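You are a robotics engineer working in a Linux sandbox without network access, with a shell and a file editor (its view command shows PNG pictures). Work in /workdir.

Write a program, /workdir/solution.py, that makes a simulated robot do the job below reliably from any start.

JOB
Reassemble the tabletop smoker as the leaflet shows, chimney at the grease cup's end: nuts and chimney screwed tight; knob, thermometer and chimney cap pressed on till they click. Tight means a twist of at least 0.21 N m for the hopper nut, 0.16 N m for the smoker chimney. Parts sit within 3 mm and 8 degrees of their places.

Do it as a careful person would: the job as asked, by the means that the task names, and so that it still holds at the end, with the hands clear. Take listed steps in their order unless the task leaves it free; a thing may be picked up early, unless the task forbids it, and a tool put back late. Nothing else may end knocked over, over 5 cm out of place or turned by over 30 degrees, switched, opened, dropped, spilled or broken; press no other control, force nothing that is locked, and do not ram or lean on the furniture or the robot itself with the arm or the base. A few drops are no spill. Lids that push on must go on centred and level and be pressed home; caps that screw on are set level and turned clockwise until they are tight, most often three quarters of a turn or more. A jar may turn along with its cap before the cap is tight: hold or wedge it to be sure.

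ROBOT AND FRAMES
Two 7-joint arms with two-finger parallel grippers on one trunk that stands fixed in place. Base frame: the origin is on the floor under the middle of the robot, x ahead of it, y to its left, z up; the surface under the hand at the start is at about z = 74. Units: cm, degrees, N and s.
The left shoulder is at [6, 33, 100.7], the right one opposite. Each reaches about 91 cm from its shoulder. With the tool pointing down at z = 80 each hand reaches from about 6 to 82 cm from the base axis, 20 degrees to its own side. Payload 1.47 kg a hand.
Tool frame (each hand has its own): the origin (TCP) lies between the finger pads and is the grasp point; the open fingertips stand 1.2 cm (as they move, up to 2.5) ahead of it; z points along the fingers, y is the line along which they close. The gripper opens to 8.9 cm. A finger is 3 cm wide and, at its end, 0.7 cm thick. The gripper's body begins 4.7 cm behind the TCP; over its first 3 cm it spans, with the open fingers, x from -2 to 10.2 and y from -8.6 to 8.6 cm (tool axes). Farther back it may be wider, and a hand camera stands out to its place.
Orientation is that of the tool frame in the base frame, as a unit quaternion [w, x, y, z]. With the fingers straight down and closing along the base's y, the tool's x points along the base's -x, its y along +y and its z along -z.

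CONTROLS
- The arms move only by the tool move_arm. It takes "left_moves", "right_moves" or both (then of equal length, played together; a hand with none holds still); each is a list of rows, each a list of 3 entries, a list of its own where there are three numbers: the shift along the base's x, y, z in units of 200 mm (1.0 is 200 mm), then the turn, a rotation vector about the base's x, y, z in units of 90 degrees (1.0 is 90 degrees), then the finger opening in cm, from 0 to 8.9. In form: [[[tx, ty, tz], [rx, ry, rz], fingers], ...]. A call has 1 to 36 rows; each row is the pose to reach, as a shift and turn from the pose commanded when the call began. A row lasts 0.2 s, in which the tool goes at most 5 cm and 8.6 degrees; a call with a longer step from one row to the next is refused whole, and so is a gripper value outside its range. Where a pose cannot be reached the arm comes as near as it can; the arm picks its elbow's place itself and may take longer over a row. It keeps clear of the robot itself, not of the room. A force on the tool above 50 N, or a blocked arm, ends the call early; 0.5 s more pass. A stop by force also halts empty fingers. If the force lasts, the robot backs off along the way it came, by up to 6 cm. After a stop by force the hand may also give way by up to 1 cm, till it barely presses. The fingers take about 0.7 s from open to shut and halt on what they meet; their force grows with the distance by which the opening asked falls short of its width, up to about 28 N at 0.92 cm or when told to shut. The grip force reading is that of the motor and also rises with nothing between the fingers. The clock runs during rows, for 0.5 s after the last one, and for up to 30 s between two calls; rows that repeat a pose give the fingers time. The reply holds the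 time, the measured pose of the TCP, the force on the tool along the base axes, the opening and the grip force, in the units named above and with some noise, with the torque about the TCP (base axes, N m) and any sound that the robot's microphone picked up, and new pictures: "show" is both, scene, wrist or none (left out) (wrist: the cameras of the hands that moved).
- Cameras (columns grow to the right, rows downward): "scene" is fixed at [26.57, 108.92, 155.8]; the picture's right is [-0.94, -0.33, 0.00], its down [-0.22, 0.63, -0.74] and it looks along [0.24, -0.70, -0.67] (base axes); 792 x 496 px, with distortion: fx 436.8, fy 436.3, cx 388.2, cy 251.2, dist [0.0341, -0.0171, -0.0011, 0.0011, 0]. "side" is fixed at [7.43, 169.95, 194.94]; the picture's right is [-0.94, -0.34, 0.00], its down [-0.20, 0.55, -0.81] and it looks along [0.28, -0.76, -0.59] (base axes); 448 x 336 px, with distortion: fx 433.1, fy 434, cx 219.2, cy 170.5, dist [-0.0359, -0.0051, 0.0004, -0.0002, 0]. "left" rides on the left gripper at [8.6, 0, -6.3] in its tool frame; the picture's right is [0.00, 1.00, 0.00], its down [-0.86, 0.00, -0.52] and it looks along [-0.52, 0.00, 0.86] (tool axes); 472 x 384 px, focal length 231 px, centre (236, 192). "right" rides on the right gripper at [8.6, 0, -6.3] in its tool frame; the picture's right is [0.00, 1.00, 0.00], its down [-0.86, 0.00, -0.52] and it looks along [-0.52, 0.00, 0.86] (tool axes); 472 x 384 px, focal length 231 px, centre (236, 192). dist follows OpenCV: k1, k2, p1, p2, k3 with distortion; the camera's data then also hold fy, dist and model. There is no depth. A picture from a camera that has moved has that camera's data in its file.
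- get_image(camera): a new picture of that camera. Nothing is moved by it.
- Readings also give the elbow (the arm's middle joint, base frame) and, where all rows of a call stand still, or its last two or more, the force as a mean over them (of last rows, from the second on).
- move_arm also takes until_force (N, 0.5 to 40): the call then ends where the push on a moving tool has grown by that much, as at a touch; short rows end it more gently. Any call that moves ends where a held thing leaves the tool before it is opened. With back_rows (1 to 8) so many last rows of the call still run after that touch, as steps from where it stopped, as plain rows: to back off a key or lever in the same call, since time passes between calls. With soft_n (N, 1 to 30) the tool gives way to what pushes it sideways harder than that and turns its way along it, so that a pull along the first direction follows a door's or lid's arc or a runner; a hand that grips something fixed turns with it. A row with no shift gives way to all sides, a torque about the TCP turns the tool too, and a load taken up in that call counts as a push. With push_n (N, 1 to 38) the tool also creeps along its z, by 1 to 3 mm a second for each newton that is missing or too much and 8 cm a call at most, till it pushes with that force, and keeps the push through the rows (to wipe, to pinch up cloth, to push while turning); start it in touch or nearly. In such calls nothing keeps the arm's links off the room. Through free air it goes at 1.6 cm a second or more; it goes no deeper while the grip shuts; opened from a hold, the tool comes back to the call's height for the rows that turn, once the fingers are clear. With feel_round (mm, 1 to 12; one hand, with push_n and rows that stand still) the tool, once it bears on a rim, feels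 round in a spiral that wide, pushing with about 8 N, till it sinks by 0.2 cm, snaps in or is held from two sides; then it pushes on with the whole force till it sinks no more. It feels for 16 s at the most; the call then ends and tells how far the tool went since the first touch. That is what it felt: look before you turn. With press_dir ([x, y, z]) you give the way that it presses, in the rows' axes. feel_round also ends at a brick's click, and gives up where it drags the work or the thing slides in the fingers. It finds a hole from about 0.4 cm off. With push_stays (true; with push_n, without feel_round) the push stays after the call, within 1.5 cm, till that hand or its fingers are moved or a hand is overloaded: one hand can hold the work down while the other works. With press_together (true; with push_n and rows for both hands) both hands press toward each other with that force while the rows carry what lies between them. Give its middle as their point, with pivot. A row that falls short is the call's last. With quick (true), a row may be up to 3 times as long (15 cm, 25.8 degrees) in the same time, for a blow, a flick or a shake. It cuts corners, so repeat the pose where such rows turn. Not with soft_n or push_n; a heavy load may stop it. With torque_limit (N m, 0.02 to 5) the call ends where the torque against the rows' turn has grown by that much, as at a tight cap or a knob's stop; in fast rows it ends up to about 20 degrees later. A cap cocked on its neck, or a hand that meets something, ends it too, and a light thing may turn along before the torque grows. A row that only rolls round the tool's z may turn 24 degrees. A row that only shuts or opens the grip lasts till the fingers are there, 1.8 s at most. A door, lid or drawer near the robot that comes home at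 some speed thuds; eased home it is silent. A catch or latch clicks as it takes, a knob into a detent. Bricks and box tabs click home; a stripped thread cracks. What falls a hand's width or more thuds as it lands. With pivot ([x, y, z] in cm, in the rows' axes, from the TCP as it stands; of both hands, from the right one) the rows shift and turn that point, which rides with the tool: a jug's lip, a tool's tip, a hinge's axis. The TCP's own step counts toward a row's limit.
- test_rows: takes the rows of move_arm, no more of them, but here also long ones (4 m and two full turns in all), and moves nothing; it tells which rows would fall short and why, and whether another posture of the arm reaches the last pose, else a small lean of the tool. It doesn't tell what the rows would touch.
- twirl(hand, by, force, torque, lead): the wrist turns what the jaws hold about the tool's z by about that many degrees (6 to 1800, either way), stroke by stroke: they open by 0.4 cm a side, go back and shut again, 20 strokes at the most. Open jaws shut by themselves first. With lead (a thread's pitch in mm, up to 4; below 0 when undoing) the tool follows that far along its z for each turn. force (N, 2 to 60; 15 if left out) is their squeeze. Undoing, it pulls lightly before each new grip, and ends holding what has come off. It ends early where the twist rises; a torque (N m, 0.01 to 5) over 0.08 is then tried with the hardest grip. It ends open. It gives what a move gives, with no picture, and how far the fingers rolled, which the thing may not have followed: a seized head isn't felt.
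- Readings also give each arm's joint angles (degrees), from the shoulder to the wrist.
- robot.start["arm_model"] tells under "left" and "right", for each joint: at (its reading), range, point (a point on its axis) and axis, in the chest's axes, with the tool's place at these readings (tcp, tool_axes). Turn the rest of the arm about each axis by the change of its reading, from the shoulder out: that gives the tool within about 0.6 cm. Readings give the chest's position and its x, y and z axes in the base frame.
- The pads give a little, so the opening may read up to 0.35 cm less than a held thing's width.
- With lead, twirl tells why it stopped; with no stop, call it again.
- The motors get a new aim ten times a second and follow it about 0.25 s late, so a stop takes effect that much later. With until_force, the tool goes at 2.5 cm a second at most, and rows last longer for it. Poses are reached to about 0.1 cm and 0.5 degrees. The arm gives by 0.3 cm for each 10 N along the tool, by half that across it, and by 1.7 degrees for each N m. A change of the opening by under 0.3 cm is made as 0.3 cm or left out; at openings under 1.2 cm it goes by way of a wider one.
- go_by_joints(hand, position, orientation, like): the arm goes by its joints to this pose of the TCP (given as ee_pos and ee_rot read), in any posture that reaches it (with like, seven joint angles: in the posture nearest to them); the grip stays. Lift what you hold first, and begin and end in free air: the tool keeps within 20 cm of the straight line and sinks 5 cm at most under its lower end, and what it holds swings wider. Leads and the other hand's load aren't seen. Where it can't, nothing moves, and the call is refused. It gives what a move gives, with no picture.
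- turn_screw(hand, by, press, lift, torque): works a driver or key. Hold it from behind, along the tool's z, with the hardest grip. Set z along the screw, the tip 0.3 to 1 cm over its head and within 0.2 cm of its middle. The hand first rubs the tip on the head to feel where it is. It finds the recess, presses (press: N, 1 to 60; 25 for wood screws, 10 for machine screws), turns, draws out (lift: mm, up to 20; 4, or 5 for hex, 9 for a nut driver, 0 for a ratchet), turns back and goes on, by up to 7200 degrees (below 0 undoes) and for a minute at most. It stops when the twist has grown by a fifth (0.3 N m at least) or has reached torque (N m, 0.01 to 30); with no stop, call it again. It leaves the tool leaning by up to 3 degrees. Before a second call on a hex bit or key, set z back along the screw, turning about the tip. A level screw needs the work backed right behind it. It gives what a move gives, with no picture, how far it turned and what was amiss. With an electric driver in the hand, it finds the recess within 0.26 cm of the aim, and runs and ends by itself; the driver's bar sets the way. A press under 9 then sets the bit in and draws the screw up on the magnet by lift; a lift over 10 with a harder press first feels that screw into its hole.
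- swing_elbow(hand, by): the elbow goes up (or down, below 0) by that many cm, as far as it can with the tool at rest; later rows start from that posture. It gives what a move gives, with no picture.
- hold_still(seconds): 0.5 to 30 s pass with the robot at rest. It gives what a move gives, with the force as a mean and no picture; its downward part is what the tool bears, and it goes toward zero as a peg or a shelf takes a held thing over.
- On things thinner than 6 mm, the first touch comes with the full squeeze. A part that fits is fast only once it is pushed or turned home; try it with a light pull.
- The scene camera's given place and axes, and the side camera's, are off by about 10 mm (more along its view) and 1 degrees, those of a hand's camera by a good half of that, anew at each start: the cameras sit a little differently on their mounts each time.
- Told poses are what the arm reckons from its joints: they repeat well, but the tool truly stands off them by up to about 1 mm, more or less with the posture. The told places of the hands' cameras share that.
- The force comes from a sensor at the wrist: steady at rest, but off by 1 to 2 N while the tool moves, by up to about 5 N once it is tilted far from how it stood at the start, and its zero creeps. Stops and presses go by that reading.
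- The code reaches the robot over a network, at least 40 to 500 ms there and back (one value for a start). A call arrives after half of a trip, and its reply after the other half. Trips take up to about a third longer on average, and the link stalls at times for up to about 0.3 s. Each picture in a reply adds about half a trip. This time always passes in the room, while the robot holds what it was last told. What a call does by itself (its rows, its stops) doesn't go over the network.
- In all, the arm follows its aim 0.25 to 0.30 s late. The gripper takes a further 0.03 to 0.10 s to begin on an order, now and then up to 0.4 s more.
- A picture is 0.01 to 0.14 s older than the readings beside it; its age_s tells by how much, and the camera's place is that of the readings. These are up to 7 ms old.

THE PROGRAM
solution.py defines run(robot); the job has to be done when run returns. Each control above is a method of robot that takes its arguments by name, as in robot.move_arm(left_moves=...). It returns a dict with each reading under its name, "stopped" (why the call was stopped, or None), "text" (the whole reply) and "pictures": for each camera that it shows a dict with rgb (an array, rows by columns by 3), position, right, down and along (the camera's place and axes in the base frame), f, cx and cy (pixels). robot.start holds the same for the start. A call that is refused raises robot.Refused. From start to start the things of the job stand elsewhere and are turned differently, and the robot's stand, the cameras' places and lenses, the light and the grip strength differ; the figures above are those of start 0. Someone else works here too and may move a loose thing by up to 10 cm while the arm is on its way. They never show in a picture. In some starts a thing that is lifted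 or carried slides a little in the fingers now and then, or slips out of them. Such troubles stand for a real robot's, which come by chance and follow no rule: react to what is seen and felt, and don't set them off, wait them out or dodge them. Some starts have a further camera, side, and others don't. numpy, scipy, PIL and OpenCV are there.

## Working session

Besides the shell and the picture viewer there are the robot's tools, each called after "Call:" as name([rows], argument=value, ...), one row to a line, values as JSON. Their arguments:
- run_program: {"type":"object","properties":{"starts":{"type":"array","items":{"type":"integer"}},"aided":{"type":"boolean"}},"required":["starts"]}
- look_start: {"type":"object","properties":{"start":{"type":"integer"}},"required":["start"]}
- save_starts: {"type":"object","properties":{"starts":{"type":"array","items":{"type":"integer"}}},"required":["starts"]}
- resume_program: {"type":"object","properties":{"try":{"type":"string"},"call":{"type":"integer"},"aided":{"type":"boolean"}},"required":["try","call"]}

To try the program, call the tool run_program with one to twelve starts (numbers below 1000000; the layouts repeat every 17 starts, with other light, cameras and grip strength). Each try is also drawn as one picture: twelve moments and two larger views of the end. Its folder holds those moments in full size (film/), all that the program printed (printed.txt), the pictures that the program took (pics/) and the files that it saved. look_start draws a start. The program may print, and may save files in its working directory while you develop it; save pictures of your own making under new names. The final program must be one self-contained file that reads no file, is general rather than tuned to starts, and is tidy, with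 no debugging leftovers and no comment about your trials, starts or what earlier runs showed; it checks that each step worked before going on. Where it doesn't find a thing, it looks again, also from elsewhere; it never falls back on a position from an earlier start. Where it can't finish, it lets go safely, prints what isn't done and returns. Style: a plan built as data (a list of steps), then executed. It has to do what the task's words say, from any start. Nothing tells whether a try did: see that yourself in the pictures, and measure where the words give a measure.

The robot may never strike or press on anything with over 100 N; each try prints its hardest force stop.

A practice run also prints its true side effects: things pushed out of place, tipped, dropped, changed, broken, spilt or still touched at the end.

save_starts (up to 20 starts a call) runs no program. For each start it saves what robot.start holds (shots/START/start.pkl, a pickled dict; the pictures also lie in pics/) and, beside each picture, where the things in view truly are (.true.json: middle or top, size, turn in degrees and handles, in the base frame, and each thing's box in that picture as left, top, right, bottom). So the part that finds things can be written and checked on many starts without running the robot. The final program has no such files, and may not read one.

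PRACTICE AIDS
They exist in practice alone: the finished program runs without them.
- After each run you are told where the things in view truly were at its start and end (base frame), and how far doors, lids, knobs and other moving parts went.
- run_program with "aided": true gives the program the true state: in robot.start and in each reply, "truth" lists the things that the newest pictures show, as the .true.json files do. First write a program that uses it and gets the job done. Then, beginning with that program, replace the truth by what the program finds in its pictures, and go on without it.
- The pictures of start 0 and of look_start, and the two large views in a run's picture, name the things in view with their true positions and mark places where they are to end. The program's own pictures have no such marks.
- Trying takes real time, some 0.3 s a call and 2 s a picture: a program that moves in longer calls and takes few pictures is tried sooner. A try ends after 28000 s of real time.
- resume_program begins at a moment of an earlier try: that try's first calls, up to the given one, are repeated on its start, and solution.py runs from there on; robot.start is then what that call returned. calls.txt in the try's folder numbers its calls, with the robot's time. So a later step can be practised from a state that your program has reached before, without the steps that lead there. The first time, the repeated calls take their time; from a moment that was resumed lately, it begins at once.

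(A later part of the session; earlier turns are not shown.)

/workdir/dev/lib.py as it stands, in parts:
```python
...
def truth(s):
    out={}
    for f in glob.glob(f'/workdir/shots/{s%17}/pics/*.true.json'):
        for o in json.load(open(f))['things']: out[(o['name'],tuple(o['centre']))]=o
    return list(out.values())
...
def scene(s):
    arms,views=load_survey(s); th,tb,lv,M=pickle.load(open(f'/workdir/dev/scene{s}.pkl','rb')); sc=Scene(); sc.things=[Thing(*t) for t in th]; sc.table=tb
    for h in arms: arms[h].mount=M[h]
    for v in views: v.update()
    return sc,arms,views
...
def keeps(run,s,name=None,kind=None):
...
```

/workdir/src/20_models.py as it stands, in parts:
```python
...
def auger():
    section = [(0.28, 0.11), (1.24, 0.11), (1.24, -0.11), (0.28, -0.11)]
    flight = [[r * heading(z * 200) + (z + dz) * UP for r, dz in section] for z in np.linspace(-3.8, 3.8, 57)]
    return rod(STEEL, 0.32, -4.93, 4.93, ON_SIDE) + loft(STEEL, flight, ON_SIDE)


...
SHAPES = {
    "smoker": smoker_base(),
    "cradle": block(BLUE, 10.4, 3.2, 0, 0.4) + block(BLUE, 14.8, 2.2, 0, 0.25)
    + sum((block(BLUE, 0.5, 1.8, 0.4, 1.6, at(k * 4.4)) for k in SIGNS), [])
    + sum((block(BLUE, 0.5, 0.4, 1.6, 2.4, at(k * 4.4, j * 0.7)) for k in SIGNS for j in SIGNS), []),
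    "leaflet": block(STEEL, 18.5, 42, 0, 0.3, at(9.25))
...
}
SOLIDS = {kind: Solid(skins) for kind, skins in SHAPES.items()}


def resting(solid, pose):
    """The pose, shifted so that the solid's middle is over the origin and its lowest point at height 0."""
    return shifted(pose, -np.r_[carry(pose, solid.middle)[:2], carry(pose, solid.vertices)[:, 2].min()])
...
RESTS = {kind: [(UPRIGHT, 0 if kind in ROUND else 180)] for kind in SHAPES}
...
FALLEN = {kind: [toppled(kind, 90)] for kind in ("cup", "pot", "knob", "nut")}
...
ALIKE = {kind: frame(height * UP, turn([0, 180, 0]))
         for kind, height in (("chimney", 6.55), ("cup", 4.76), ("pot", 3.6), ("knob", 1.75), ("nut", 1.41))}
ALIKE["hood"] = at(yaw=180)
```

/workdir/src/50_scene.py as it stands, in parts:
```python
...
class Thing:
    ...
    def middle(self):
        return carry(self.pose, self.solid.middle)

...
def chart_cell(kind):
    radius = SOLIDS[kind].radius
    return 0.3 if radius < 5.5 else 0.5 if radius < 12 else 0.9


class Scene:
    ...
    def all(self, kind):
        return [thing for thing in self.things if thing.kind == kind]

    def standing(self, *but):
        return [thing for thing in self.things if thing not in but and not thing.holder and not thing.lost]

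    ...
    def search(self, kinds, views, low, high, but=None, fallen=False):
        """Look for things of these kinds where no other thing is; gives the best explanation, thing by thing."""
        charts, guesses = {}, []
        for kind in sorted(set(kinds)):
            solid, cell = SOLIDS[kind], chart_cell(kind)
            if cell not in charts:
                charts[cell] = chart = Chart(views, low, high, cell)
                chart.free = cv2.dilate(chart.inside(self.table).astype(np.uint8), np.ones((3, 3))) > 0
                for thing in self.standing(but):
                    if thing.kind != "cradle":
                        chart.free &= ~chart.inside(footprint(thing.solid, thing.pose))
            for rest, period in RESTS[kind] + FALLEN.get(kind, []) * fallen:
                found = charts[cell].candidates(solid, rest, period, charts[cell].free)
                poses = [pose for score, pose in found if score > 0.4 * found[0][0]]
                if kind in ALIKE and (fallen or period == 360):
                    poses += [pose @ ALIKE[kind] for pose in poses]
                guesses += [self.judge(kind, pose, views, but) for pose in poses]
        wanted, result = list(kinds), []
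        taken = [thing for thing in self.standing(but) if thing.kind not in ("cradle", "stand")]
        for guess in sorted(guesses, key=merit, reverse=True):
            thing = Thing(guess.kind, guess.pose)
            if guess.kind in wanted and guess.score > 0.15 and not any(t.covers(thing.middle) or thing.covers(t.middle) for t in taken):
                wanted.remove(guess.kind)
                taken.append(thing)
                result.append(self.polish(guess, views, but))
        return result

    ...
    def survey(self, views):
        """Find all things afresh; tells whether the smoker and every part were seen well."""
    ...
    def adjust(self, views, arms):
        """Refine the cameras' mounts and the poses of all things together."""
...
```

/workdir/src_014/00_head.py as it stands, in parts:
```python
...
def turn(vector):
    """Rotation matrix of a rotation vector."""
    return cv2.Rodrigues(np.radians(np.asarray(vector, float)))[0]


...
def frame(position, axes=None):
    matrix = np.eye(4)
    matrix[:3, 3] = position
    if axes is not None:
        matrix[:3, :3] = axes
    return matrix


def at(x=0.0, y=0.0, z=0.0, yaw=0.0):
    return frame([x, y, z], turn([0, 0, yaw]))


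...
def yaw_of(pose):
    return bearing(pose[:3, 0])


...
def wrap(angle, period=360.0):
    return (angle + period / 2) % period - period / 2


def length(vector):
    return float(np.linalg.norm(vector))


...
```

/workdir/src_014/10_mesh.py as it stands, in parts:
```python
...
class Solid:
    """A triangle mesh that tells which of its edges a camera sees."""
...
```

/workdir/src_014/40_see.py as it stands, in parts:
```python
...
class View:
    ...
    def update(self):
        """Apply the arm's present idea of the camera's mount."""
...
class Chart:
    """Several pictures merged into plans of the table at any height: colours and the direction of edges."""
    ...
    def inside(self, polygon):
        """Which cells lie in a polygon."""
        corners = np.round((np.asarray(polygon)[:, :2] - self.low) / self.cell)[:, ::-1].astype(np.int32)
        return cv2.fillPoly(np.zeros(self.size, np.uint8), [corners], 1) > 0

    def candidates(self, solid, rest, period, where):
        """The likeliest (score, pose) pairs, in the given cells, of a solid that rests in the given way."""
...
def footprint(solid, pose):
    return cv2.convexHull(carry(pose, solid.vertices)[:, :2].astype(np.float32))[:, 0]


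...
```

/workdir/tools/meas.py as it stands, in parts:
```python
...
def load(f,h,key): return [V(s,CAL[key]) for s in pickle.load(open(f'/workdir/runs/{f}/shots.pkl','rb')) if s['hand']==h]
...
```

```bash
cd /workdir && cat dev/lib.py dev/log.py dev/det.py dev/plan.py dev/both.sh dev/top.py tools/tab.py build.sh; ls dev runs | head -100
```

```text
import glob,time,pickle
for f in sorted(glob.glob('/workdir/src/[0-8]*.py')): exec(compile(open(f).read(),f,'exec'))
from tools.logs import read,decode
def survey(s):
    return sorted(glob.glob(f'/workdir/runs/01[2-9]_start{s}')+glob.glob(f'/workdir/runs/0[2-9]?_start{s}'))[:1] or glob.glob(f'/workdir/runs/009_start{s}') + glob.glob(f'/workdir/runs/01[01]_start{s}')
class LOG:
    notes=[]; loud=False
    def note(*a):
        LOG.notes.append(a)
        if LOG.loud: print(*a)
    def keep(*a): pass
np.set_printoptions(suppress=True,linewidth=200)
from tools.mont import mont as _mont
def mont(ims,cols,out="v/a.png",scale=1.0): _mont(ims,cols,out,scale)
import json
def truth(s):
    out={}
    for f in glob.glob(f'/workdir/shots/{s%17}/pics/*.true.json'):
        for o in json.load(open(f))['things']: out[(o['name'],tuple(o['centre']))]=o
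    return list(out.values())
KIND={'pellet auger':'auger','auger motor':'motor','draft fan':'fan','small pellet hopper':'hopper','hopper guard':'guard','hopper cover':'cover','fire pot':'pot','burn plate':'plate','heat baffle':'baffle','small drip pan':'pan','half grate':'grate','grease cup':'cup','smoker hood':'hood','control knob':'knob','hopper nut':'nut'}
class FakeRobot:
    def __init__(s,d): s.start=d
def load_survey(s,path=None):
    L=read(path or survey(s)[0]); rb=FakeRobot(L[0][2]); arms={h:Arm(rb,h) for h in('left','right')}; views=[]
    for n,k,d in L:
        if n=='keep': break
        for h in arms:
            if h in d['pictures']: arms[h].read(decode(d)); views.append(View(arms[h]))
    try: M=pickle.load(open('/workdir/dev/mounts.pkl','rb'))
    except: M={}
    for h,a in arms.items():
        vs=[v for v in views if v.arm is a]
        a.mount=mount_from_features(vs)
        for v in vs: v.update()
        a.wood=wood_tone(vs)
    return arms,views
def draw(v,things,z=1,box=None,gamma=.75,sp=None):
    lo,hi=(np.array([0,0]),np.array([472,384])) if box is None else box
    im=cv2.resize((255*(v.rgb[lo[1]:hi[1],lo[0]:hi[0],::-1]/255.)**gamma).astype(np.uint8),None,fx=z,fy=z,interpolation=cv2.INTER_CUBIC)
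    for k,(S,pose) in enumerate(things):
        P,D=S.outline_points(carry(inverse(pose),v.eye),sp or length(v.eye-pose[:3,3])/60/z)
        if not len(P): continue
        P=carry(pose,P); P=P[v.shows(P,[t for j,t in enumerate(things) if j!=k])]
        for p in (v.pixels(P)-lo+.5)*z-.5: cv2.circle(im,tuple(np.round(p).astype(int).tolist()),0,(0,255,0),-1)
    return im
def crop(v,S,pose,size=160,others=()):
    uv=v.pixels(carry(pose,S.vertices)); lo=np.maximum(uv.min(0)-8,0).astype(int); hi=np.minimum(uv.max(0)+8,[472,384]).astype(int)
    if (hi-lo).min()<8: return np.zeros((8,8,3),np.uint8)
    return draw(v,[(S,pose),*others],size/(hi-lo).max(),(lo,hi))
def scene(s):
    arms,views=load_survey(s); th,tb,lv,M=pickle.load(open(f'/workdir/dev/scene{s}.pkl','rb')); sc=Scene(); sc.things=[Thing(*t) for t in th]; sc.table=tb
    for h in arms: arms[h].mount=M[h]
    for v in views: v.update()
    return sc,arms,views
class _A: pass
class Keep: pass
def keeps(run,s,name=None,kind=None):
    out=[]
    for n,k,d in read(glob.glob(f'/workdir/runs/{run}_start{s}*')[0] if not glob.glob(f'/workdir/runs/{run}_start{s}') else f'/workdir/runs/{run}_start{s}'):
        if n!='keep' or (name and k not in name.split(',')): continue
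        if kind and (d['thing'] is None or d['things'][d['thing']][0]!=kind): continue
        K=Keep(); K.name=k; K.n=d['n']; K.s=s; K.hold=d['hold']; sc=K.scene=Scene(); sc.table=d['table']; sc.level=d['level']
        for kd,p,f in d['things']: t=Thing(kd,p); t.seated=f; sc.things.append(t)
        K.thing=None if d['thing'] is None else sc.things[d['thing']]; K.host=None if d['host'] is None else sc.things[d['host']]
        K.arms={}
        for h,(m,w) in d['arms'].items(): a=K.arms[h]=_A(); a.mount=m; a.wood=w; a.side=h
        K.views=[]
        for h,tool,gap,told,f,c,png in d['views']:
            v=View.__new__(View); v.arm=K.arms[h]; v.tool=tool; v.gap=gap; v.told=told; v.focal=f; v.centre=c; v.rgb=cv2.imdecode(png,1); v.update(); K.views.append(v)
        out.append(K)
    return out
def cropb(v,S,pose,size=400,others=(),plain=False,pad=10):
    uv=v.pixels(carry(pose,S.vertices)); lo=np.maximum(uv.min(0)-pad,0).astype(int); hi=np.minimum(uv.max(0)+pad,[472,384]).astype(int)
    if (hi-lo).min()<8: return np.zeros((8,8,3),np.uint8)
    z=size/(hi-lo).max(); im=draw(v,[],z,(lo,hi),gamma=.65)
    if not plain:
        for S2,p2 in [(S,pose),*others]:
            P,_=S2.outline_points(carry(inverse(p2),v.eye),length(v.eye-pose[:3,3])/231*7/z); P=carry(p2,P); P=P[v.shows(P)]
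            for p in (v.pixels(P)-lo+.5)*z-.5: cv2.rectangle(im,tuple(np.floor(p).astype(int).tolist()),tuple((np.floor(p)+1).astype(int).tolist()),(0,255,0),-1)
    return im

def plan_scene(s):
    import os
    rb=FakeRobot(pickle.load(open(f'/workdir/shots/{s%17}/start.pkl','rb'))); arms=[Arm(rb,h) for h in('left','right')]
    th,tb,lv,M=pickle.load(open(f'/workdir/dev/scene{s}.pkl','rb')); sc=Scene(); sc.things=[Thing(*t) for t in th]; sc.table=tb
    return sc,arms


# ---- development only
import pickle as _pk, time as _time, sys as _sys
class _Log:
    def __init__(s,r):
        s._r=r; s.start=r.start; s.Refused=r.Refused; s._f=open('log.pkl','wb'); s._t=open('log.txt','w'); s._n=0; s._dump('start',{},r.start); s._t0=_time.time()
    def _dump(s,name,k,d):
        e=dict(d); e['pictures']={c:{**p,'rgb':cv2.imencode('.png',p['rgb'])[1]} for c,p in d.get('pictures',{}).items() if s._n<0}
        _pk.dump((name,k,e),s._f); s._f.flush()
    def note(s,*a):
        s._t.write('# '+' '.join(str(x) for x in a)+'\n'); s._t.flush()
    def keep(s,name,job,thing=None,views=(),host=None):
        T=job.scene.things
        _pk.dump(('keep',name,dict(n=s._n,things=[(t.kind,t.pose,t.seated) for t in T],thing=T.index(thing) if thing in T else None,host=T.index(host) if host in T else None,hold=thing.hold if thing is not None and thing.grip is not None else None,flags=[(t.lost,t.askew,t.holder and t.holder.side) for t in T],
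          table=job.scene.table,level=job.scene.level,arms={a.side:(a.mount,a.wood) for a in job.arms},views=[(v.arm.side,v.tool,v.gap,v.told,v.focal,v.centre,cv2.imencode('.png',v.rgb)[1]) for v in views])),s._f); s._f.flush()
    def __getattr__(s,name):
        def call(**k):
            s._n+=1
            try: d=getattr(s._r,name)(**k)
            except s.Refused as e:
                s._t.write(f'{s._n} {name} REFUSED {e}\n'); _pk.dump((name,k,str(e)),s._f); raise
            s._dump(name,k,d)
            h=k.get('hand') or k.get('camera') or ('left' if 'left_moves' in k else 'right' if 'right_moves' in k else '')
            o='right' if h=='left' else 'left' if h else 'zzz'
            txt=' | '.join(l.replace(h+'_','') for l in d['text'].split('\n') if not l.startswith((o+'_',o+' joints','chest',h+' joints',h+'_elbow',h+'_ee_rot')))
            kk={a:(len(b) if a.endswith('moves') else b) for a,b in k.items()}
            s._t.write(f'{s._n} [{_time.time()-s._t0:.0f}] {name} {kk} {txt}\n'); s._t.flush()
            return d
        return call
_persist=Job.persist
def _p(self,action):
    try: _persist(self,action)
    except Trouble as t:
        print('GAVE UP',t); LOG.note('GAVEUP',t); self.free_hands()
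Job.persist=_p
ATTEMPTS=4
_run=run
def run(robot):
    global LOG
    LOG=_Log(robot); c=_time.process_time()
    np.set_printoptions(suppress=True,linewidth=200)
    try: _run(LOG)
    finally: print('real %.0f cpu %.0f'%(_time.time()-LOG._t0,_time.process_time()-c))
from dev.lib import *
import sys
def do(s,path=None):
    t=time.time(); arms,views=load_survey(s,path); sc=Scene(); LOG.notes=[]; miss=sc.survey(views); t1=time.time()
    scores=[x for n in LOG.notes if n[0]=='FOUND' for x in n[1]]
    sc.adjust(views,list(arms.values()))
    errs=[]
    for o in truth(s):
        k=KIND[o['name']]; ts=sc.all(k)
        if not ts: continue
        th=min(ts,key=lambda t:length(t.middle[:2]-o['centre'][:2])); e=th.middle[:2]-o['centre'][:2]; per=RESTS[k][0][1]
        ey=wrap(yaw_of(th.pose)-o['yaw'],180) if per else 0
        errs.append((k,e,ey))
    good=np.array([e for k,e,y in errs if length(e)<.25])
    sm=sc.all('smoker')[0].pose
    print(s,'%.0f+%.0fs'%(t1-t,time.time()-t1),miss or '','lvl %.2f'%sc.level,'sm',sm[:2,3].round(2),round(yaw_of(sm),1),'BAD',[(k,e.round(1).tolist(),round(y)) for k,e,y in errs if length(e)>.25 or abs(y)>2],
      'weak',[x for x in scores if x[1]<.38],flush=True)
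    if '-v' in sys.argv: print('    ',' '.join('%s %s%s'%(k,((sc.all(k)[0].middle if k!='leaflet' else sc.all(k)[0].pose[:,3])[:2]).round(),round(yaw_of(sc.all(k)[0].pose)) if k in('leaflet','hood') else 'L' if tilt_of(sc.all(k)[0].pose)>40 else '') for k in('thermometer','hood','chimney','cap','leaflet') if sc.all(k)))
    pickle.dump(([(t.kind,t.pose) for t in sc.things],sc.table,sc.level,{h:a.mount for h,a in arms.items()}),open(f'/workdir/dev/scene{s}.pkl','wb'))
    return sc,arms,views
if __name__=='__main__':
    for s in [int(a) for a in sys.argv[1:] if a[0]!='-']: do(s)
from dev.lib import *
import sys
def do(s):
    sc,arms=plan_scene(s); out=[]; t=time.time()
    job=Job.__new__(Job); job.scene=sc; job.arms=arms; parts=job.assign()
    for th in job.clear_way(parts):
        m=Router(sc,arms,th).aside(); out.append('FWD %s %s%.0f(%.0f)->%s'%(th.kind,m.arm.side[0],length(lean_of(th.plain_pose@m.grip)),m.cost,m.goal[:2,3])); th.pose=m.goal
    for step,th in zip(PLAN,parts):
        kind=step.kind; host=sc.all(step.host)[0]
        goals=[host.pose@step.seat@at(yaw=a) for a in range(0,360,20 if kind in ROUND else RESTS[kind][0][1])]; txt=kind+':'; worst=0
        for hop in range(4):
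            try:
                if th.lost: raise Trouble
                m=Router(sc,arms,th).route(goals,step.rise); worst=max(worst,m.cost)
                if np.isinf(m.cost): raise Trouble
                t0=length(lean_of(th.plain_pose@m.grip))
                th.holder,th.pinch,th.grip=m.arm,m.pinch,m.grip
                m=Router(sc,arms,th).route(goals,step.rise); th.holder=None
            except Trouble: txt+='FAIL'; th.pose=goals[0]; th.holder=None; break
            t1=length(lean_of(m.goal@m.grip)); txt+='%s%s(%.0f)'%(m.arm.side[0],'%.0f'%t0+('/%.0f'%t1 if abs(t1-t0)>3 else '') if t0>1 else '',worst); th.pose=m.goal
            if any(m.goal is g for g in goals): break
        try:
            if step.click: a,tl=Router(sc,arms,th).poke(); txt+='P%s%.0f'%(a.side[0],length(lean_of(tl))) if length(lean_of(tl))>11 else ''
            if step.thread: a,tl,sp=Router(sc,arms,th).stroke(); txt+='S%s%.0f~%d'%(a.side[0],length(lean_of(tl)),sp) if sp<150 else ''
        except Trouble: txt+='NOFASTEN'
        if len(txt)>len(kind)+7 or worst>5 or 'FAIL' in txt: out.append(txt)
    print(s,'%.0fs'%(time.time()-t),' '.join(out),flush=True)
for s in sys.argv[1:]: do(int(s))
export OMP_NUM_THREADS=1 OPENBLAS_NUM_THREADS=1
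(python -m $@ 0 1 2 3 4 5 6 7 8 > /tmp/a.txt 2>&1 & python -m $@ 9 10 11 12 13 14 15 16 > /tmp/b.txt 2>&1; wait); cat /tmp/a.txt /tmp/b.txt
from dev.lib import *
from tools.mont import mont
import sys
def top(sc,arms,z=5):
    im=np.full((115*z,180*z,3),255,np.uint8)
    def px(p): p=np.asarray(p)[...,:2]; return np.stack([(95-p[...,1])*z,(125-p[...,0])*z],-1).astype(np.int32)
    cv2.polylines(im,[px(sc.table)],True,(0,0,0))
    for t in sc.things:
        cv2.polylines(im,[px(footprint(t.solid,t.pose))],True,(200,0,0)); cv2.putText(im,t.kind[:6],tuple(px(t.middle).tolist()),0,.4,(0,0,200))
    for x in range(20,120,20): cv2.putText(im,str(x),tuple(px([x,94]).tolist()),0,.4,(0,100,0))
    for y in range(-80,90,20): cv2.putText(im,str(y),tuple(px([12,y]).tolist()),0,.4,(0,100,0))
    return im
ims=[]
for s in map(int,sys.argv[1:]):
    sc,arms,views=scene(s); ims.append(top(sc,arms,4))
    print(s,[(t.kind,t.middle.round(0).tolist()) for t in sc.things if t.kind in('thermometer','cap','chimney','leaflet','hood','fan','pot')])
mont(ims,2,'v/a.png')
import sys,glob,re,collections
run=sys.argv[1]; key=sys.argv[2]; D=collections.defaultdict(list)
for f in sorted(glob.glob(f'/workdir/runs/{run}_start*/log.txt'),key=lambda f:int(re.search(r'start(\d+)',f)[1])):
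    s=re.search(r'start(\d+)',f)[1]; kind=None
    for l in open(f):
        m=re.match(r'# take (\w+)',l)
        if m: kind=m[1]
        m=re.search(key,l)
        if m: D[kind].append((s+':' if '-s' in sys.argv else '')+'/'.join(re.sub(r'\s+',' ',g or '').strip() for g in m.groups()))
for k,v in D.items(): print(k,' | '.join(v))
cat src/[0-8]*.py dev/log.py > solution.py
dev:
both.sh
cal.pkl
det.py
e1.py
e2.py
fing.pkl
fing.py
lib.py
lib0.py
log.py
m_parts.py
m_smoker.py
mounts.pkl
pfit.py
plan.py
plot.py
scene0.pkl
scene1.pkl
scene10.pkl
scene11.pkl
scene12.pkl
scene13.pkl
scene14.pkl
scene15.pkl
scene16.pkl
scene2.pkl
scene3.pkl
scene34.pkl
scene36.pkl
scene37.pkl
scene39.pkl
scene4.pkl
scene40.pkl
scene41.pkl
scene42.pkl
scene45.pkl
scene46.pkl
scene47.pkl
scene49.pkl
scene5.pkl
scene50.pkl
scene6.pkl
scene7.pkl
scene8.pkl
scene9.pkl
sift.pkl
t.py
top.py
x1.py
x2.py

runs:
002_start0
003_start0
004_start0
005_start0
006_start0
006_start8
007_start0
008_start0
008_start17
009_start1
009_start2
009_start3
009_start4
010_start10
010_start11
010_start12
010_start13
010_start14
010_start15
010_start16
010_start5
010_start6
010_start7
010_start8
010_start9
011_start0
011_start1
011_start2
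012_start0
012_start1
012_start10
012_start4
012_start5
012_start9
013_start10
014_start34
014_start36
014_start37
014_start39
014_start40
014_start41
014_start42
014_start45
014_start46
014_start47
014_start49
014_start50
```

```bash
cd /workdir && sh build.sh && cat tools/ed.py && (sh dev/both.sh dev.plan 2>&1 | cut -c1-420)
```

```text
def sub(f,a,b):
    f='/workdir/src/'+f; s=open(f).read(); assert s.count(a)==1,(f,a,s.count(a)); open(f,'w').write(s.replace(a,b))
def between(f,a,b,new):
    f='/workdir/src/'+f; s=open(f).read(); assert s.count(a)==1,(f,a,s.count(a)); i=s.index(a); j=s.index(b,i) if b else len(s); open(f,'w').write(s[:i]+new+s[j:])
0 7s FWD thermometer l14(4)->[40. 63.] nut:r14(4)Sr35~100 grate:r46(7) hood:l38(11) chimney:l60/30(8)l(8)
1 6s grate:r25(6) hood:l20(8) chimney:l60/30(7)l(7)
2 7s FWD thermometer l14(12)->[44. 73.] motor:r40(5) auger:r14/20(5) nut:r25(5)Sr46~100 grate:r30(8) grate:r52(8) hood:l58(17) chimney:l60/30(8)l(8) cap:l8(2)Pl14
3 7s FWD thermometer l35(16)->[74. 33.] nut:r20(4)Sr35~110 grate:r30(7) grate:r40(6) hood:l48(18) thermometer:l14(2)Pl20 chimney:l50/40(8)l(8) cap:l(2)Pl20
4 6s hood:l14(7) thermometer:l25(6) chimney:l60/30(8)l(8)
5 7s auger:r4/8(4) grate:r14(5) thermometer:r8(8) chimney:FAIL
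6 7s fan:l25(6) hood:l16(8) chimney:l20/50(12)l20/0(12)
7 7s fan:l30(7) plate:r8(5) grate:r30(6) hood:l14(7) chimney:l50/40(10)l(10)
8 7s FWD thermometer l8(7)->[34. 23.] auger:r4/0(4) hood:l35(10) chimney:l60/30(7)l(7)
9 5s hood:l8(6) thermometer:l20(6) chimney:l30/60(9)l(9)
10 6s auger:r20(6) grate:r25(6) hood:l14(6) chimney:l60/30(7)l(7)
11 7s FWD thermometer l30(7)->[46. 31.] hood:l21(9) chimney:l60/30(8)l(8)
12 11s FWD thermometer r35(13)->[ 48. -49.] fan:r30(5) nut:r40(6)Sr52~100 cup:l40(10) pot:FAIL plate:l20(15) baffle:FAIL pan:FAIL grate:r46(7) grate:r46(18)l30(18) hood:FAIL thermometer:r25(5)Pl20 chimney:FAIL cap:l35(5)Pl25
13 6s auger:r6/0(5) pot:l14(5) grate:r25(7) hood:l14(7) chimney:l50/40(9)l(9)
14 5s plate:l30(5) chimney:l30/60(9)l(9)
15 7s plate:l30(6) hood:l21(9) thermometer:r8(7) chimney:l60/30(9)l(9)
16 8s FWD grate r58(10)->[ 84. -37.] FWD thermometer r46(15)->[ 44. -65.] nut:r14(3)Sr30~100 grate:r30(6) grate:r52(8) hood:l36(12)l(12) thermometer:r8(2)Pr14 chimney:l60/30(7)l(7) cap:l(2)Pl20
```

```bash
cd /workdir && export OMP_NUM_THREADS=1 OPENBLAS_NUM_THREADS=1; (python -m dev.plan 34 36 37 39 40 41 > /tmp/a.txt 2>&1 & python -m dev.plan 42 45 46 47 49 50 > /tmp/b.txt 2>&1; wait); cat /tmp/a.txt /tmp/b.txt | cut -c1-420; cat dev/t.py
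```

```text
34 7s FWD thermometer l14(4)->[36. 13.] nut:r14(4)Sr35~100 grate:r35(6) hood:l38(11) chimney:l60/30(8)l(8)
36 7s FWD thermometer l14(12)->[40. 35.] motor:r40(5) auger:r15/20(5) nut:r25(5)Sr46~100 grate:r30(8) grate:r52(8) hood:l58(18) chimney:l60/30(8)l(8) cap:l8(2)Pl14
37 8s auger:r(6) nut:r20(4)Sr35~110 grate:r35(6) grate:r46(9) hood:l47(15)l(15) thermometer:FAILPl20 chimney:l50/40(8)l(8) cap:l(2)Pl20
39 5s auger:r5/8(4) grate:r14(5) thermometer:l(5)
40 7s fan:l25(6) auger:FAIL hood:l16(8) chimney:l20/50(11)l20/0(11)
41 6s fan:l25(6) auger:r5/0(2) plate:r25(5) grate:r30(6) hood:l14(7) chimney:l50/40(10)l(10)
42 7s FWD thermometer l8(10)->[34. 23.] auger:r4/0(4) hood:l35(10) chimney:l60/30(7)l(7)
45 7s FWD thermometer l30(7)->[46. 31.] hood:l21(9) chimney:l60/30(7)l(7)
46 7s FWD thermometer r35(9)->[ 48. -49.] fan:r30(5) nut:r40(6)Sr52~100 grate:r46(7) grate:r40(17)l30(17) hood:FAIL thermometer:r30(4)Pl20 chimney:l60/30(8)l(8) cap:l14(3)Pl25
47 7s auger:r(7) pot:l8(5) grate:r25(7) hood:l14(7) chimney:l50/40(9)l(9)
49 7s fan:r(5) plate:l20(5) hood:l21(9) thermometer:r14(7) chimney:l30/60(9)l(9)
50 8s FWD grate r58(10)->[ 84. -39.] FWD thermometer r46(15)->[ 44. -65.] auger:r23(9) nut:r14(3)Sr30~100 grate:r52(8) grate:r30(6) hood:l36(12)l(12) thermometer:r(2)Pr14 chimney:l60/30(7)l(7) cap:l(2)Pl20
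from dev.lib import *
ims=[]
def ortho(v,F,w,h,z,px=36):
    g=np.stack(np.meshgrid(np.linspace(-w,w,int(2*w*px)),np.linspace(h,-h,int(2*h*px))),-1)
    P=carry(F,np.dstack([g,0*g[...,0]+z]))
    return (255*(cv2.remap(v.rgb[...,::-1].copy(),v.pixels(P).astype(np.float32),None,cv2.INTER_CUBIC)/255)**.7).astype(np.uint8)
for s in (34,39,42,45,46,49):
    K=keeps('014',s,'take','auger')[0]; o=[o for o in truth(s) if KIND[o['name']]=='auger'][0]
    g=K.scene.polish(K.scene.judge('auger',K.thing.pose,K.views,K.thing),K.views,K.thing); p=between_ends(g.pose,K.views,[])
    if abs(wrap(yaw_of(p)-o['yaw']))>90: p=p@at(yaw=180)
    print(s,'roll %.0f'%np.degrees(np.arctan2(p[2,1],p[2,2])),(p[:3,3]-o['centre']).round(2))
    F=at(*p[:3,3],yaw_of(p)); ims.append(ortho(K.views[0],F,6,2.5,0,50))
mont(ims,3,'v/b.png'); ims=[]
for k,z in (('motor',4),('hopper',7),('guard',.3),('cover',.7),('baffle',4.9),('pan',.3),('grate',.4)):
    K=keeps('014',45,'take',k)[0]; S=K.thing.solid
    ims.append(cropb(K.views[0],S,K.thing.pose,450,plain=True))
K=keeps('014',34,'take','motor')[0]; ims.append(cropb(K.views[1],K.thing.solid,K.thing.pose,450,plain=True))
mont(ims,4)
```

```bash
cd /workdir && grep '^#' runs/014_start46/log.txt | grep -v 'STROKE\|CREEP' | tail -42 | cut -c1-200; grep '^#' runs/014_start37/log.txt | grep -i 'hemmed\|thermo' | cut -c1-300
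```

```text
# REFINE knob score 0.65 moved [ 0.07 -0.06 -0.01] at [ 45.27 -42.38  74.91]
# gap 2.96 of 2.95 force [ 0.13 -0.06 -0.1 ]
# SLIDE knob [-0.01  0.03 -0.02 -0.   -0.   -0.  ] [-0.03  0.02 -0.   -0.   -0.    0.  ]
# HOST smoker edges 0.52 [-0.01  0.03 -0.02] tilt 0
# SEAT knob short 0.17 [0.2 0.  0.4]
# PRESS knob 30 True 0.02
# TROUBLE no arm can bring the fan to its place
# TROUBLE no arm can bring the fan to its place
# TROUBLE no arm can bring the fan to its place
# TROUBLE no arm can bring the fan to its place
# GAVEUP fan no arm can bring the fan to its place
# take motor right tilt 14 cost 4.7
# REFINE motor score 0.65 moved [-0.03 -0.04 -0.02] at [53.25 13.31 76.29]
# gap 4.01 of 4.00 force [0.55 0.53 0.01]
# SLIDE motor [-0.05  0.   -0.01  0.    0.   -0.  ] [-0.07  0.03 -0.04  0.   -0.   -0.  ]
# HOST smoker edges 0.59 [ 0.04 -0.01 -0.  ] tilt 14
# SEAT motor short 0.01 [ 0.5  0.2 -2.3]
# REFINE motor score 0.67 moved [-0.06 -0.08 -0.05] at [70.06 -9.39 83.24]
# CHECK motor [ 0.01 -0.11 -0.04] [-0.7  0.6  0. ]
# take auger left tilt 8 cost 5.7
# REFINE auger score 0.49 moved [-0.07 -0.61  0.68] at [43.87 12.9  75.38]
# gap 2.49 of 2.48 force [ 0.02 -0.12 -0.22]
# SLIDE auger [ 0.03  0.06 -0.02  0.   -0.06  0.  ] [ 0.01  0.05 -0.01  0.   -0.04  0.  ]
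# HOST smoker edges 0.63 [ 0.05 -0.01  0.01] tilt 8
# SEAT auger short 0.05 [-0.4  0.2 -0.1]
# REFINE auger score 0.57 moved [0.07 0.07 0.01] at [70.14 -0.49 80.  ]
# CHECK auger [0.06 0.04 0.06] [-0.5 -0.   0.1]
# take hopper right tilt 14 cost 2.8
# REFINE hopper score 0.64 moved [ 0.01 -0.01 -0.05] at [ 65.66 -21.9   78.49]
# gap 0.25 of 0.28 force [-0.25 -0.88  0.51]
# SLIDE hopper [-0.01  0.04  0.04 -0.    0.08 -0.  ] [-0.01  0.06  0.06  0.    0.07 -0.  ]
# HOST smoker edges 0.65 [-0.07 -0.   -0.  ] tilt 14
# SEAT hopper short -0.03 [ 1.2  0.5 -1.8]
# REFINE hopper score 0.68 moved [-0.03 -0.07 -0.08] at [69.92 -0.57 85.87]
# CHECK hopper [-0.09 -0.03 -0.07] [ 0.1 -0.   0. ]
# take nut right tilt 40 cost 4.7
# REFINE nut score 0.75 moved [ 0.02 -0.02  0.01] at [ 48.51 -31.29  74.76]
# gap 2.89 of 2.90 force [0.54 0.09 0.21]
# SLIDE nut [ 0.02 -0.06 -0.03  0.    0.    0.  ] [-0.03 -0.01  0.    0.    0.    0.  ]
# HOST smoker edges 0.63 [-0.   -0.01 -0.02] tilt 40
# SEAT nut short 0.81 [ 0.4  0.2 -0.1]
# SCREW nut right span 100 tilt 52 high 0.81
# FOUND [('nut', 0.76), ('nut', 0.76), ('fan', 0.72), ('motor', 0.71), ('cap', 0.7), ('plate', 0.63), ('knob', 0.57), ('chimney', 0.52), ('cup', 0.52), ('thermometer', 0.45), ('pot', 0.43)]
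# HEMMED ['thermometer']
# take thermometer left tilt 25 cost 8.7
# REFINE thermometer score 0.38 moved [ 0.02 -0.01 -0.  ] at [82.9   7.2  75.95]
# TROUBLE the fingers met something on their way down to the thermometer
# FIND thermometer [(0.49, array([82.9,  7.2, 74. ]), 0, False), (0.5, array([83. ,  7.2, 74. ]), 2, True)]
# take thermometer left tilt 25 cost 11.1
# REFINE thermometer score 0.40 moved [-0.    0.01 -0.  ] at [82.88  7.22 75.94]
# TROUBLE the fingers met something on their way down to the thermometer
# FIND thermometer [(0.48, array([82.9,  7.2, 74. ]), 0, False), (0.49, array([83. ,  7.2, 74. ]), 2, True)]
# take thermometer left tilt 25 cost 14.1
# REFINE thermometer score 0.44 moved [-0.01 -0.02 -0.  ] at [82.88  7.2  75.94]
# TROUBLE the fingers met something on their way down to the thermometer
# FIND thermometer [(0.47, array([82.9,  7.2, 74. ]), 0, False), (0.47, array([82.9,  7.1, 74. ]), 2, True)]
# take thermometer left tilt 25 cost 17.1
# REFINE thermometer score 0.46 moved [-0.01  0.03 -0.  ] at [82.89  7.22 75.94]
# TROUBLE the fingers met something on their way down to the thermometer
# GAVEUP thermometer the fingers met something on their way down to the thermometer
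```

```bash
cd /workdir && cat > dev/t.py <<'EOF'
from dev.lib import *
import sys
SHAFT=Solid(rod(STEEL,0.32,-4.93,4.93,ON_SIDE))
def views_of(s):
    if s>20:
        K=keeps('014',s,'survey')[0]; th,tb,lv,M=pickle.load(open(f'/workdir/dev/scene{s}.pkl','rb')); sc=Scene(); sc.things=[Thing(*t) for t in th]; sc.table=tb
        return sc,K.views
    sc,arms,views=scene(s); return sc,views
for s in map(int,sys.argv[1:]):
    sc,views=views_of(s); sc.things=[t for t in sc.things if t.kind!='auger']
    o=[o for o in truth(s) if KIND[o['name']]=='auger'][0]; c=np.array(o['centre'])
    chart=Chart(views,sc.table.min(0)-6,sc.table.max(0)+6,.3)
    chart.free = cv2.dilate(chart.inside(sc.table).astype(np.uint8), np.ones((3, 3))) > 0
    for thing in sc.standing():
        if thing.kind != "cradle": chart.free &= ~chart.inside(footprint(thing.solid, thing.pose))
    out=[]
    for name,S in (('full',SOLIDS['auger']),('shaft',SHAFT)):
        r=[]
        for rest,period in RESTS['auger']:
            f=chart.candidates(S,rest,period,chart.free)
            hit=[(k,round(sc_,2),round(length(p[:2,3]-c[:2]),1)) for k,(sc_,p) in enumerate(f) if length(p[:2,3]-c[:2])<2 and abs(wrap(yaw_of(p)-o['yaw'],180))<10]
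            r.append((hit[:1],round(f[0][0],2)))
        out.append((name,r))
    print(s,'z %.2f'%(c[2]-74),out,flush=True)
EOF
export OMP_NUM_THREADS=1 OPENBLAS_NUM_THREADS=1; (python -m dev.t 34 36 37 39 40 41 1 4 9 > /tmp/a.txt 2>&1 & python -m dev.t 42 45 46 47 49 50 10 14 6 > /tmp/b.txt 2>&1; wait); cat /tmp/a.txt /tmp/b.txt | cut -c1-420
```

```text
34 z 1.20 [('full', [([(0, 0.26, 0.5)], 0.26), ([(4, 0.24, 0.3)], 0.27), ([], 0.28)]), ('shaft', [([(0, 0.64, 0.4)], 0.64), ([], 0.76), ([], 0.71)])]
36 z 1.60 [('full', [([(0, 0.38, 0.6)], 0.38), ([(0, 0.4, 0.6)], 0.4), ([(0, 0.32, 0.6)], 0.32)]), ('shaft', [([(0, 0.71, 0.3)], 0.71), ([(0, 0.69, 0.3)], 0.69), ([(5, 0.58, 0.6)], 0.64)])]
37 z 1.60 [('full', [([(0, 0.28, 0.6)], 0.28), ([(0, 0.32, 0.3)], 0.32), ([(0, 0.29, 0.3)], 0.29)]), ('shaft', [([(0, 0.74, 0.3)], 0.74), ([(4, 0.69, 0.1)], 0.73), ([], 0.77)])]
39 z 1.50 [('full', [([], 0.27), ([(6, 0.24, 0.6)], 0.27), ([], 0.3)]), ('shaft', [([(0, 0.7, 0.2)], 0.7), ([(0, 0.68, 0.2)], 0.68), ([(0, 0.7, 0.1)], 0.7)])]
40 z 1.20 [('full', [([], 0.26), ([], 0.27), ([], 0.26)]), ('shaft', [([(0, 0.65, 0.3)], 0.65), ([], 0.69), ([], 0.68)])]
41 z 2.00 [('full', [([], 0.34), ([], 0.32), ([], 0.35)]), ('shaft', [([(0, 0.65, 0.4)], 0.65), ([(0, 0.66, 0.2)], 0.66), ([(0, 0.69, 0.2)], 0.69)])]
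1 z 1.20 [('full', [([(0, 0.26, 0.4)], 0.26), ([(6, 0.23, 1.0)], 0.27), ([], 0.27)]), ('shaft', [([(0, 0.79, 0.2)], 0.79), ([(0, 0.75, 0.2)], 0.75), ([], 0.67)])]
4 z 1.20 [('full', [([(4, 0.24, 0.6)], 0.26), ([(4, 0.25, 1.1)], 0.27), ([], 0.27)]), ('shaft', [([(0, 0.77, 0.2)], 0.77), ([(0, 0.75, 0.2)], 0.75), ([(6, 0.59, 0.6)], 0.67)])]
9 z 2.00 [('full', [([(0, 0.31, 0.3)], 0.31), ([(0, 0.39, 0.3)], 0.39), ([(0, 0.34, 0.3)], 0.34)]), ('shaft', [([(0, 0.75, 0.3)], 0.75), ([(0, 0.72, 0.1)], 0.72), ([(0, 0.72, 0.3)], 0.72)])]
42 z 1.50 [('full', [([(0, 0.49, 0.3)], 0.49), ([(0, 0.47, 0.6)], 0.47), ([(0, 0.5, 0.6)], 0.5)]), ('shaft', [([(0, 0.59, 0.3)], 0.59), ([(0, 0.6, 0.3)], 0.6), ([(5, 0.56, 0.3)], 0.6)])]
45 z 1.20 [('full', [([(0, 0.31, 0.8)], 0.31), ([(0, 0.27, 0.8)], 0.27), ([(0, 0.26, 0.7)], 0.26)]), ('shaft', [([(1, 0.66, 0.3)], 0.72), ([(5, 0.69, 0.3)], 0.79), ([], 0.71)])]
46 z 1.20 [('full', [([(3, 0.21, 0.2)], 0.23), ([(1, 0.25, 0.2)], 0.25), ([(3, 0.24, 0.3)], 0.26)]), ('shaft', [([(0, 0.82, 0.5)], 0.82), ([(0, 0.78, 0.2)], 0.78), ([(3, 0.56, 0.2)], 0.76)])]
47 z 1.70 [('full', [([(0, 0.36, 0.1)], 0.36), ([(0, 0.35, 0.1)], 0.35), ([(0, 0.35, 0.4)], 0.35)]), ('shaft', [([], 0.58), ([], 0.67), ([], 0.63)])]
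49 z 1.60 [('full', [([(0, 0.37, 0.5)], 0.37), ([(0, 0.36, 0.6)], 0.36), ([(0, 0.33, 0.6)], 0.33)]), ('shaft', [([(4, 0.62, 1.5)], 0.71), ([], 0.77), ([], 0.8)])]
50 z 2.00 [('full', [([], 0.33), ([], 0.31), ([], 0.33)]), ('shaft', [([(0, 0.57, 0.2)], 0.57), ([(3, 0.59, 0.3)], 0.65), ([(1, 0.69, 0.3)], 0.73)])]
10 z 1.60 [('full', [([(0, 0.35, 0.5)], 0.35), ([(0, 0.39, 0.2)], 0.39), ([(0, 0.35, 0.2)], 0.35)]), ('shaft', [([(0, 0.81, 0.2)], 0.81), ([(0, 0.77, 0.2)], 0.77), ([(6, 0.57, 0.4)], 0.65)])]
14 z 1.20 [('full', [([(0, 0.31, 0.1)], 0.31), ([(0, 0.36, 0.1)], 0.36), ([(1, 0.32, 0.1)], 0.33)]), ('shaft', [([(0, 0.77, 0.1)], 0.77), ([(5, 0.63, 0.1)], 0.72), ([], 0.7)])]
6 z 1.20 [('full', [([(2, 0.26, 0.3)], 0.31), ([(2, 0.28, 0.3)], 0.32), ([], 0.35)]), ('shaft', [([(0, 0.69, 0.3)], 0.69), ([], 0.71), ([], 0.79)])]
```

```bash
cd /workdir && python - <<'EOF'
from tools.ed import *
sub('20_models.py','''SOLIDS = {kind: Solid(skins) for kind, skins in SHAPES.items()}
''','''SOLIDS = {kind: Solid(skins) for kind, skins in SHAPES.items()}
# What to look for in a plan of the table. Of the auger often just the shaft stands out.
PATTERNS = {kind: [solid] for kind, solid in SOLIDS.items()}
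PATTERNS["auger"].append(Solid(SHAPES["auger"][:1]))
''')
sub('20_models.py','''ALIKE["hood"] = at(yaw=180)''','''ALIKE.update(hood=at(yaw=180), auger=frame([0, 0, 0], turn([180, 0, 0])))''')
sub('20_models.py','np.linspace(-3.8, 3.8, 57)','np.linspace(-3.65, 3.65, 57)')
sub('50_scene.py','''            solid, cell = SOLIDS[kind], chart_cell(kind)
            if cell not in charts:''','''            cell = chart_cell(kind)
            if cell not in charts:''')
sub('50_scene.py','''            for rest, period in RESTS[kind] + FALLEN.get(kind, []) * fallen:
                found = charts[cell].candidates(solid, rest, period, charts[cell].free)
                poses = [pose for score, pose in found if score > 0.4 * found[0][0]]
                if kind in ALIKE and (fallen or period == 360):''','''            for pattern, (rest, period) in itertools.product(PATTERNS[kind], RESTS[kind] + FALLEN.get(kind, []) * fallen):
                found = charts[cell].candidates(pattern, rest, period, charts[cell].free)
                poses = [pose for score, pose in found if score > 0.4 * found[0][0]]
                if kind in ALIKE and (fallen or period == 360 or kind == "auger"):''')
sub('40_see.py','[:7]]','[:10]]')
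EOF
cat > dev/det2.py <<'EOF'
from dev.lib import *
import sys
def do(run,s):
    t=time.time(); K=keeps(run,s,'survey')[0]; views=K.views[:16] if '-a' not in sys.argv else K.views; sc=Scene(); LOG.notes=[]; ok=sc.survey(views); t1=time.time()
    scores=[x for n in LOG.notes if n[0]=='FOUND' for x in n[1]]
    sc.adjust(views,list(K.arms.values()))
    errs=[]
    for o in truth(s):
        k=KIND[o['name']]; ts=sc.all(k)
        if not ts: errs.append((k,np.array([99.,99]),0)); continue
        th=min(ts,key=lambda t:length(t.middle[:2]-o['centre'][:2])); e=th.middle[:2]-o['centre'][:2]; per=RESTS[k][0][1]
        ey=wrap(yaw_of(th.pose)-o['yaw'],180) if per else 0
        errs.append((k,e,ey))
    sm=sc.all('smoker')[0].pose
    print(s,len(K.views),'%.0f+%.0fs'%(t1-t,time.time()-t1),ok,'lvl %.2f'%sc.level,'BAD',[(k,e.round(1).tolist(),round(y)) for k,e,y in errs if length(e)>.25 or abs(y)>2],
      'weak',[x for x in scores if x[1]<.42],flush=True)
    pickle.dump(([(t.kind,t.pose) for t in sc.things],sc.table,sc.level,{h:a.mount for h,a in K.arms.items()}),open(f'/workdir/dev/scene{s}.pkl','wb'))
if __name__=='__main__':
    for s in [int(a) for a in sys.argv[2:] if a[0]!='-']: do(sys.argv[1],s)
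EOF
export OMP_NUM_THREADS=1 OPENBLAS_NUM_THREADS=1; (python -m dev.det2 014 34 36 37 39 40 41 > /tmp/a.txt 2>&1 & python -m dev.det2 014 42 45 46 47 49 50 > /tmp/b.txt 2>&1; wait); cat /tmp/a.txt /tmp/b.txt | cut -c1-420
```

```text
34 17 25+2s True lvl 74.01 BAD [] weak []
36 16 23+2s True lvl 74.10 BAD [('hood', [-0.2, 0.2], 1)] weak []
37 16 24+2s True lvl 74.01 BAD [] weak []
39 16 23+2s True lvl 73.94 BAD [] weak [('stand', 0.36), ('pot', 0.38)]
40 20 26+2s True lvl 73.90 BAD [('auger', [-0.5, 0.1], 0)] weak [('hopper', 0.41), ('pot', 0.39), ('thermometer', 0.39), ('knob', 0.41)]
41 21 23+2s True lvl 73.96 BAD [('auger', [-0.1, 0.5], 0)] weak [('smoker', 0.41), ('thermometer', 0.38), ('knob', 0.38), ('pot', 0.39)]
42 16 23+2s True lvl 74.07 BAD [('auger', [0.2, -0.0], 0)] weak [('chimney', np.float64(0.4)), ('thermometer', 0.38), ('cup', 0.37), ('pot', 0.37)]
45 16 23+2s True lvl 74.03 BAD [('auger', [-0.1, -0.3], 0)] weak []
46 16 22+2s True lvl 74.05 BAD [('auger', [0.2, 0.5], 0)] weak []
47 16 21+2s True lvl 73.98 BAD [('auger', [0.5, -0.1], 0)] weak [('thermometer', 0.4)]
49 16 21+2s True lvl 73.99 BAD [] weak []
50 17 22+2s True lvl 74.08 BAD [] weak [('cradle', 0.39), ('thermometer', 0.41)]
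```

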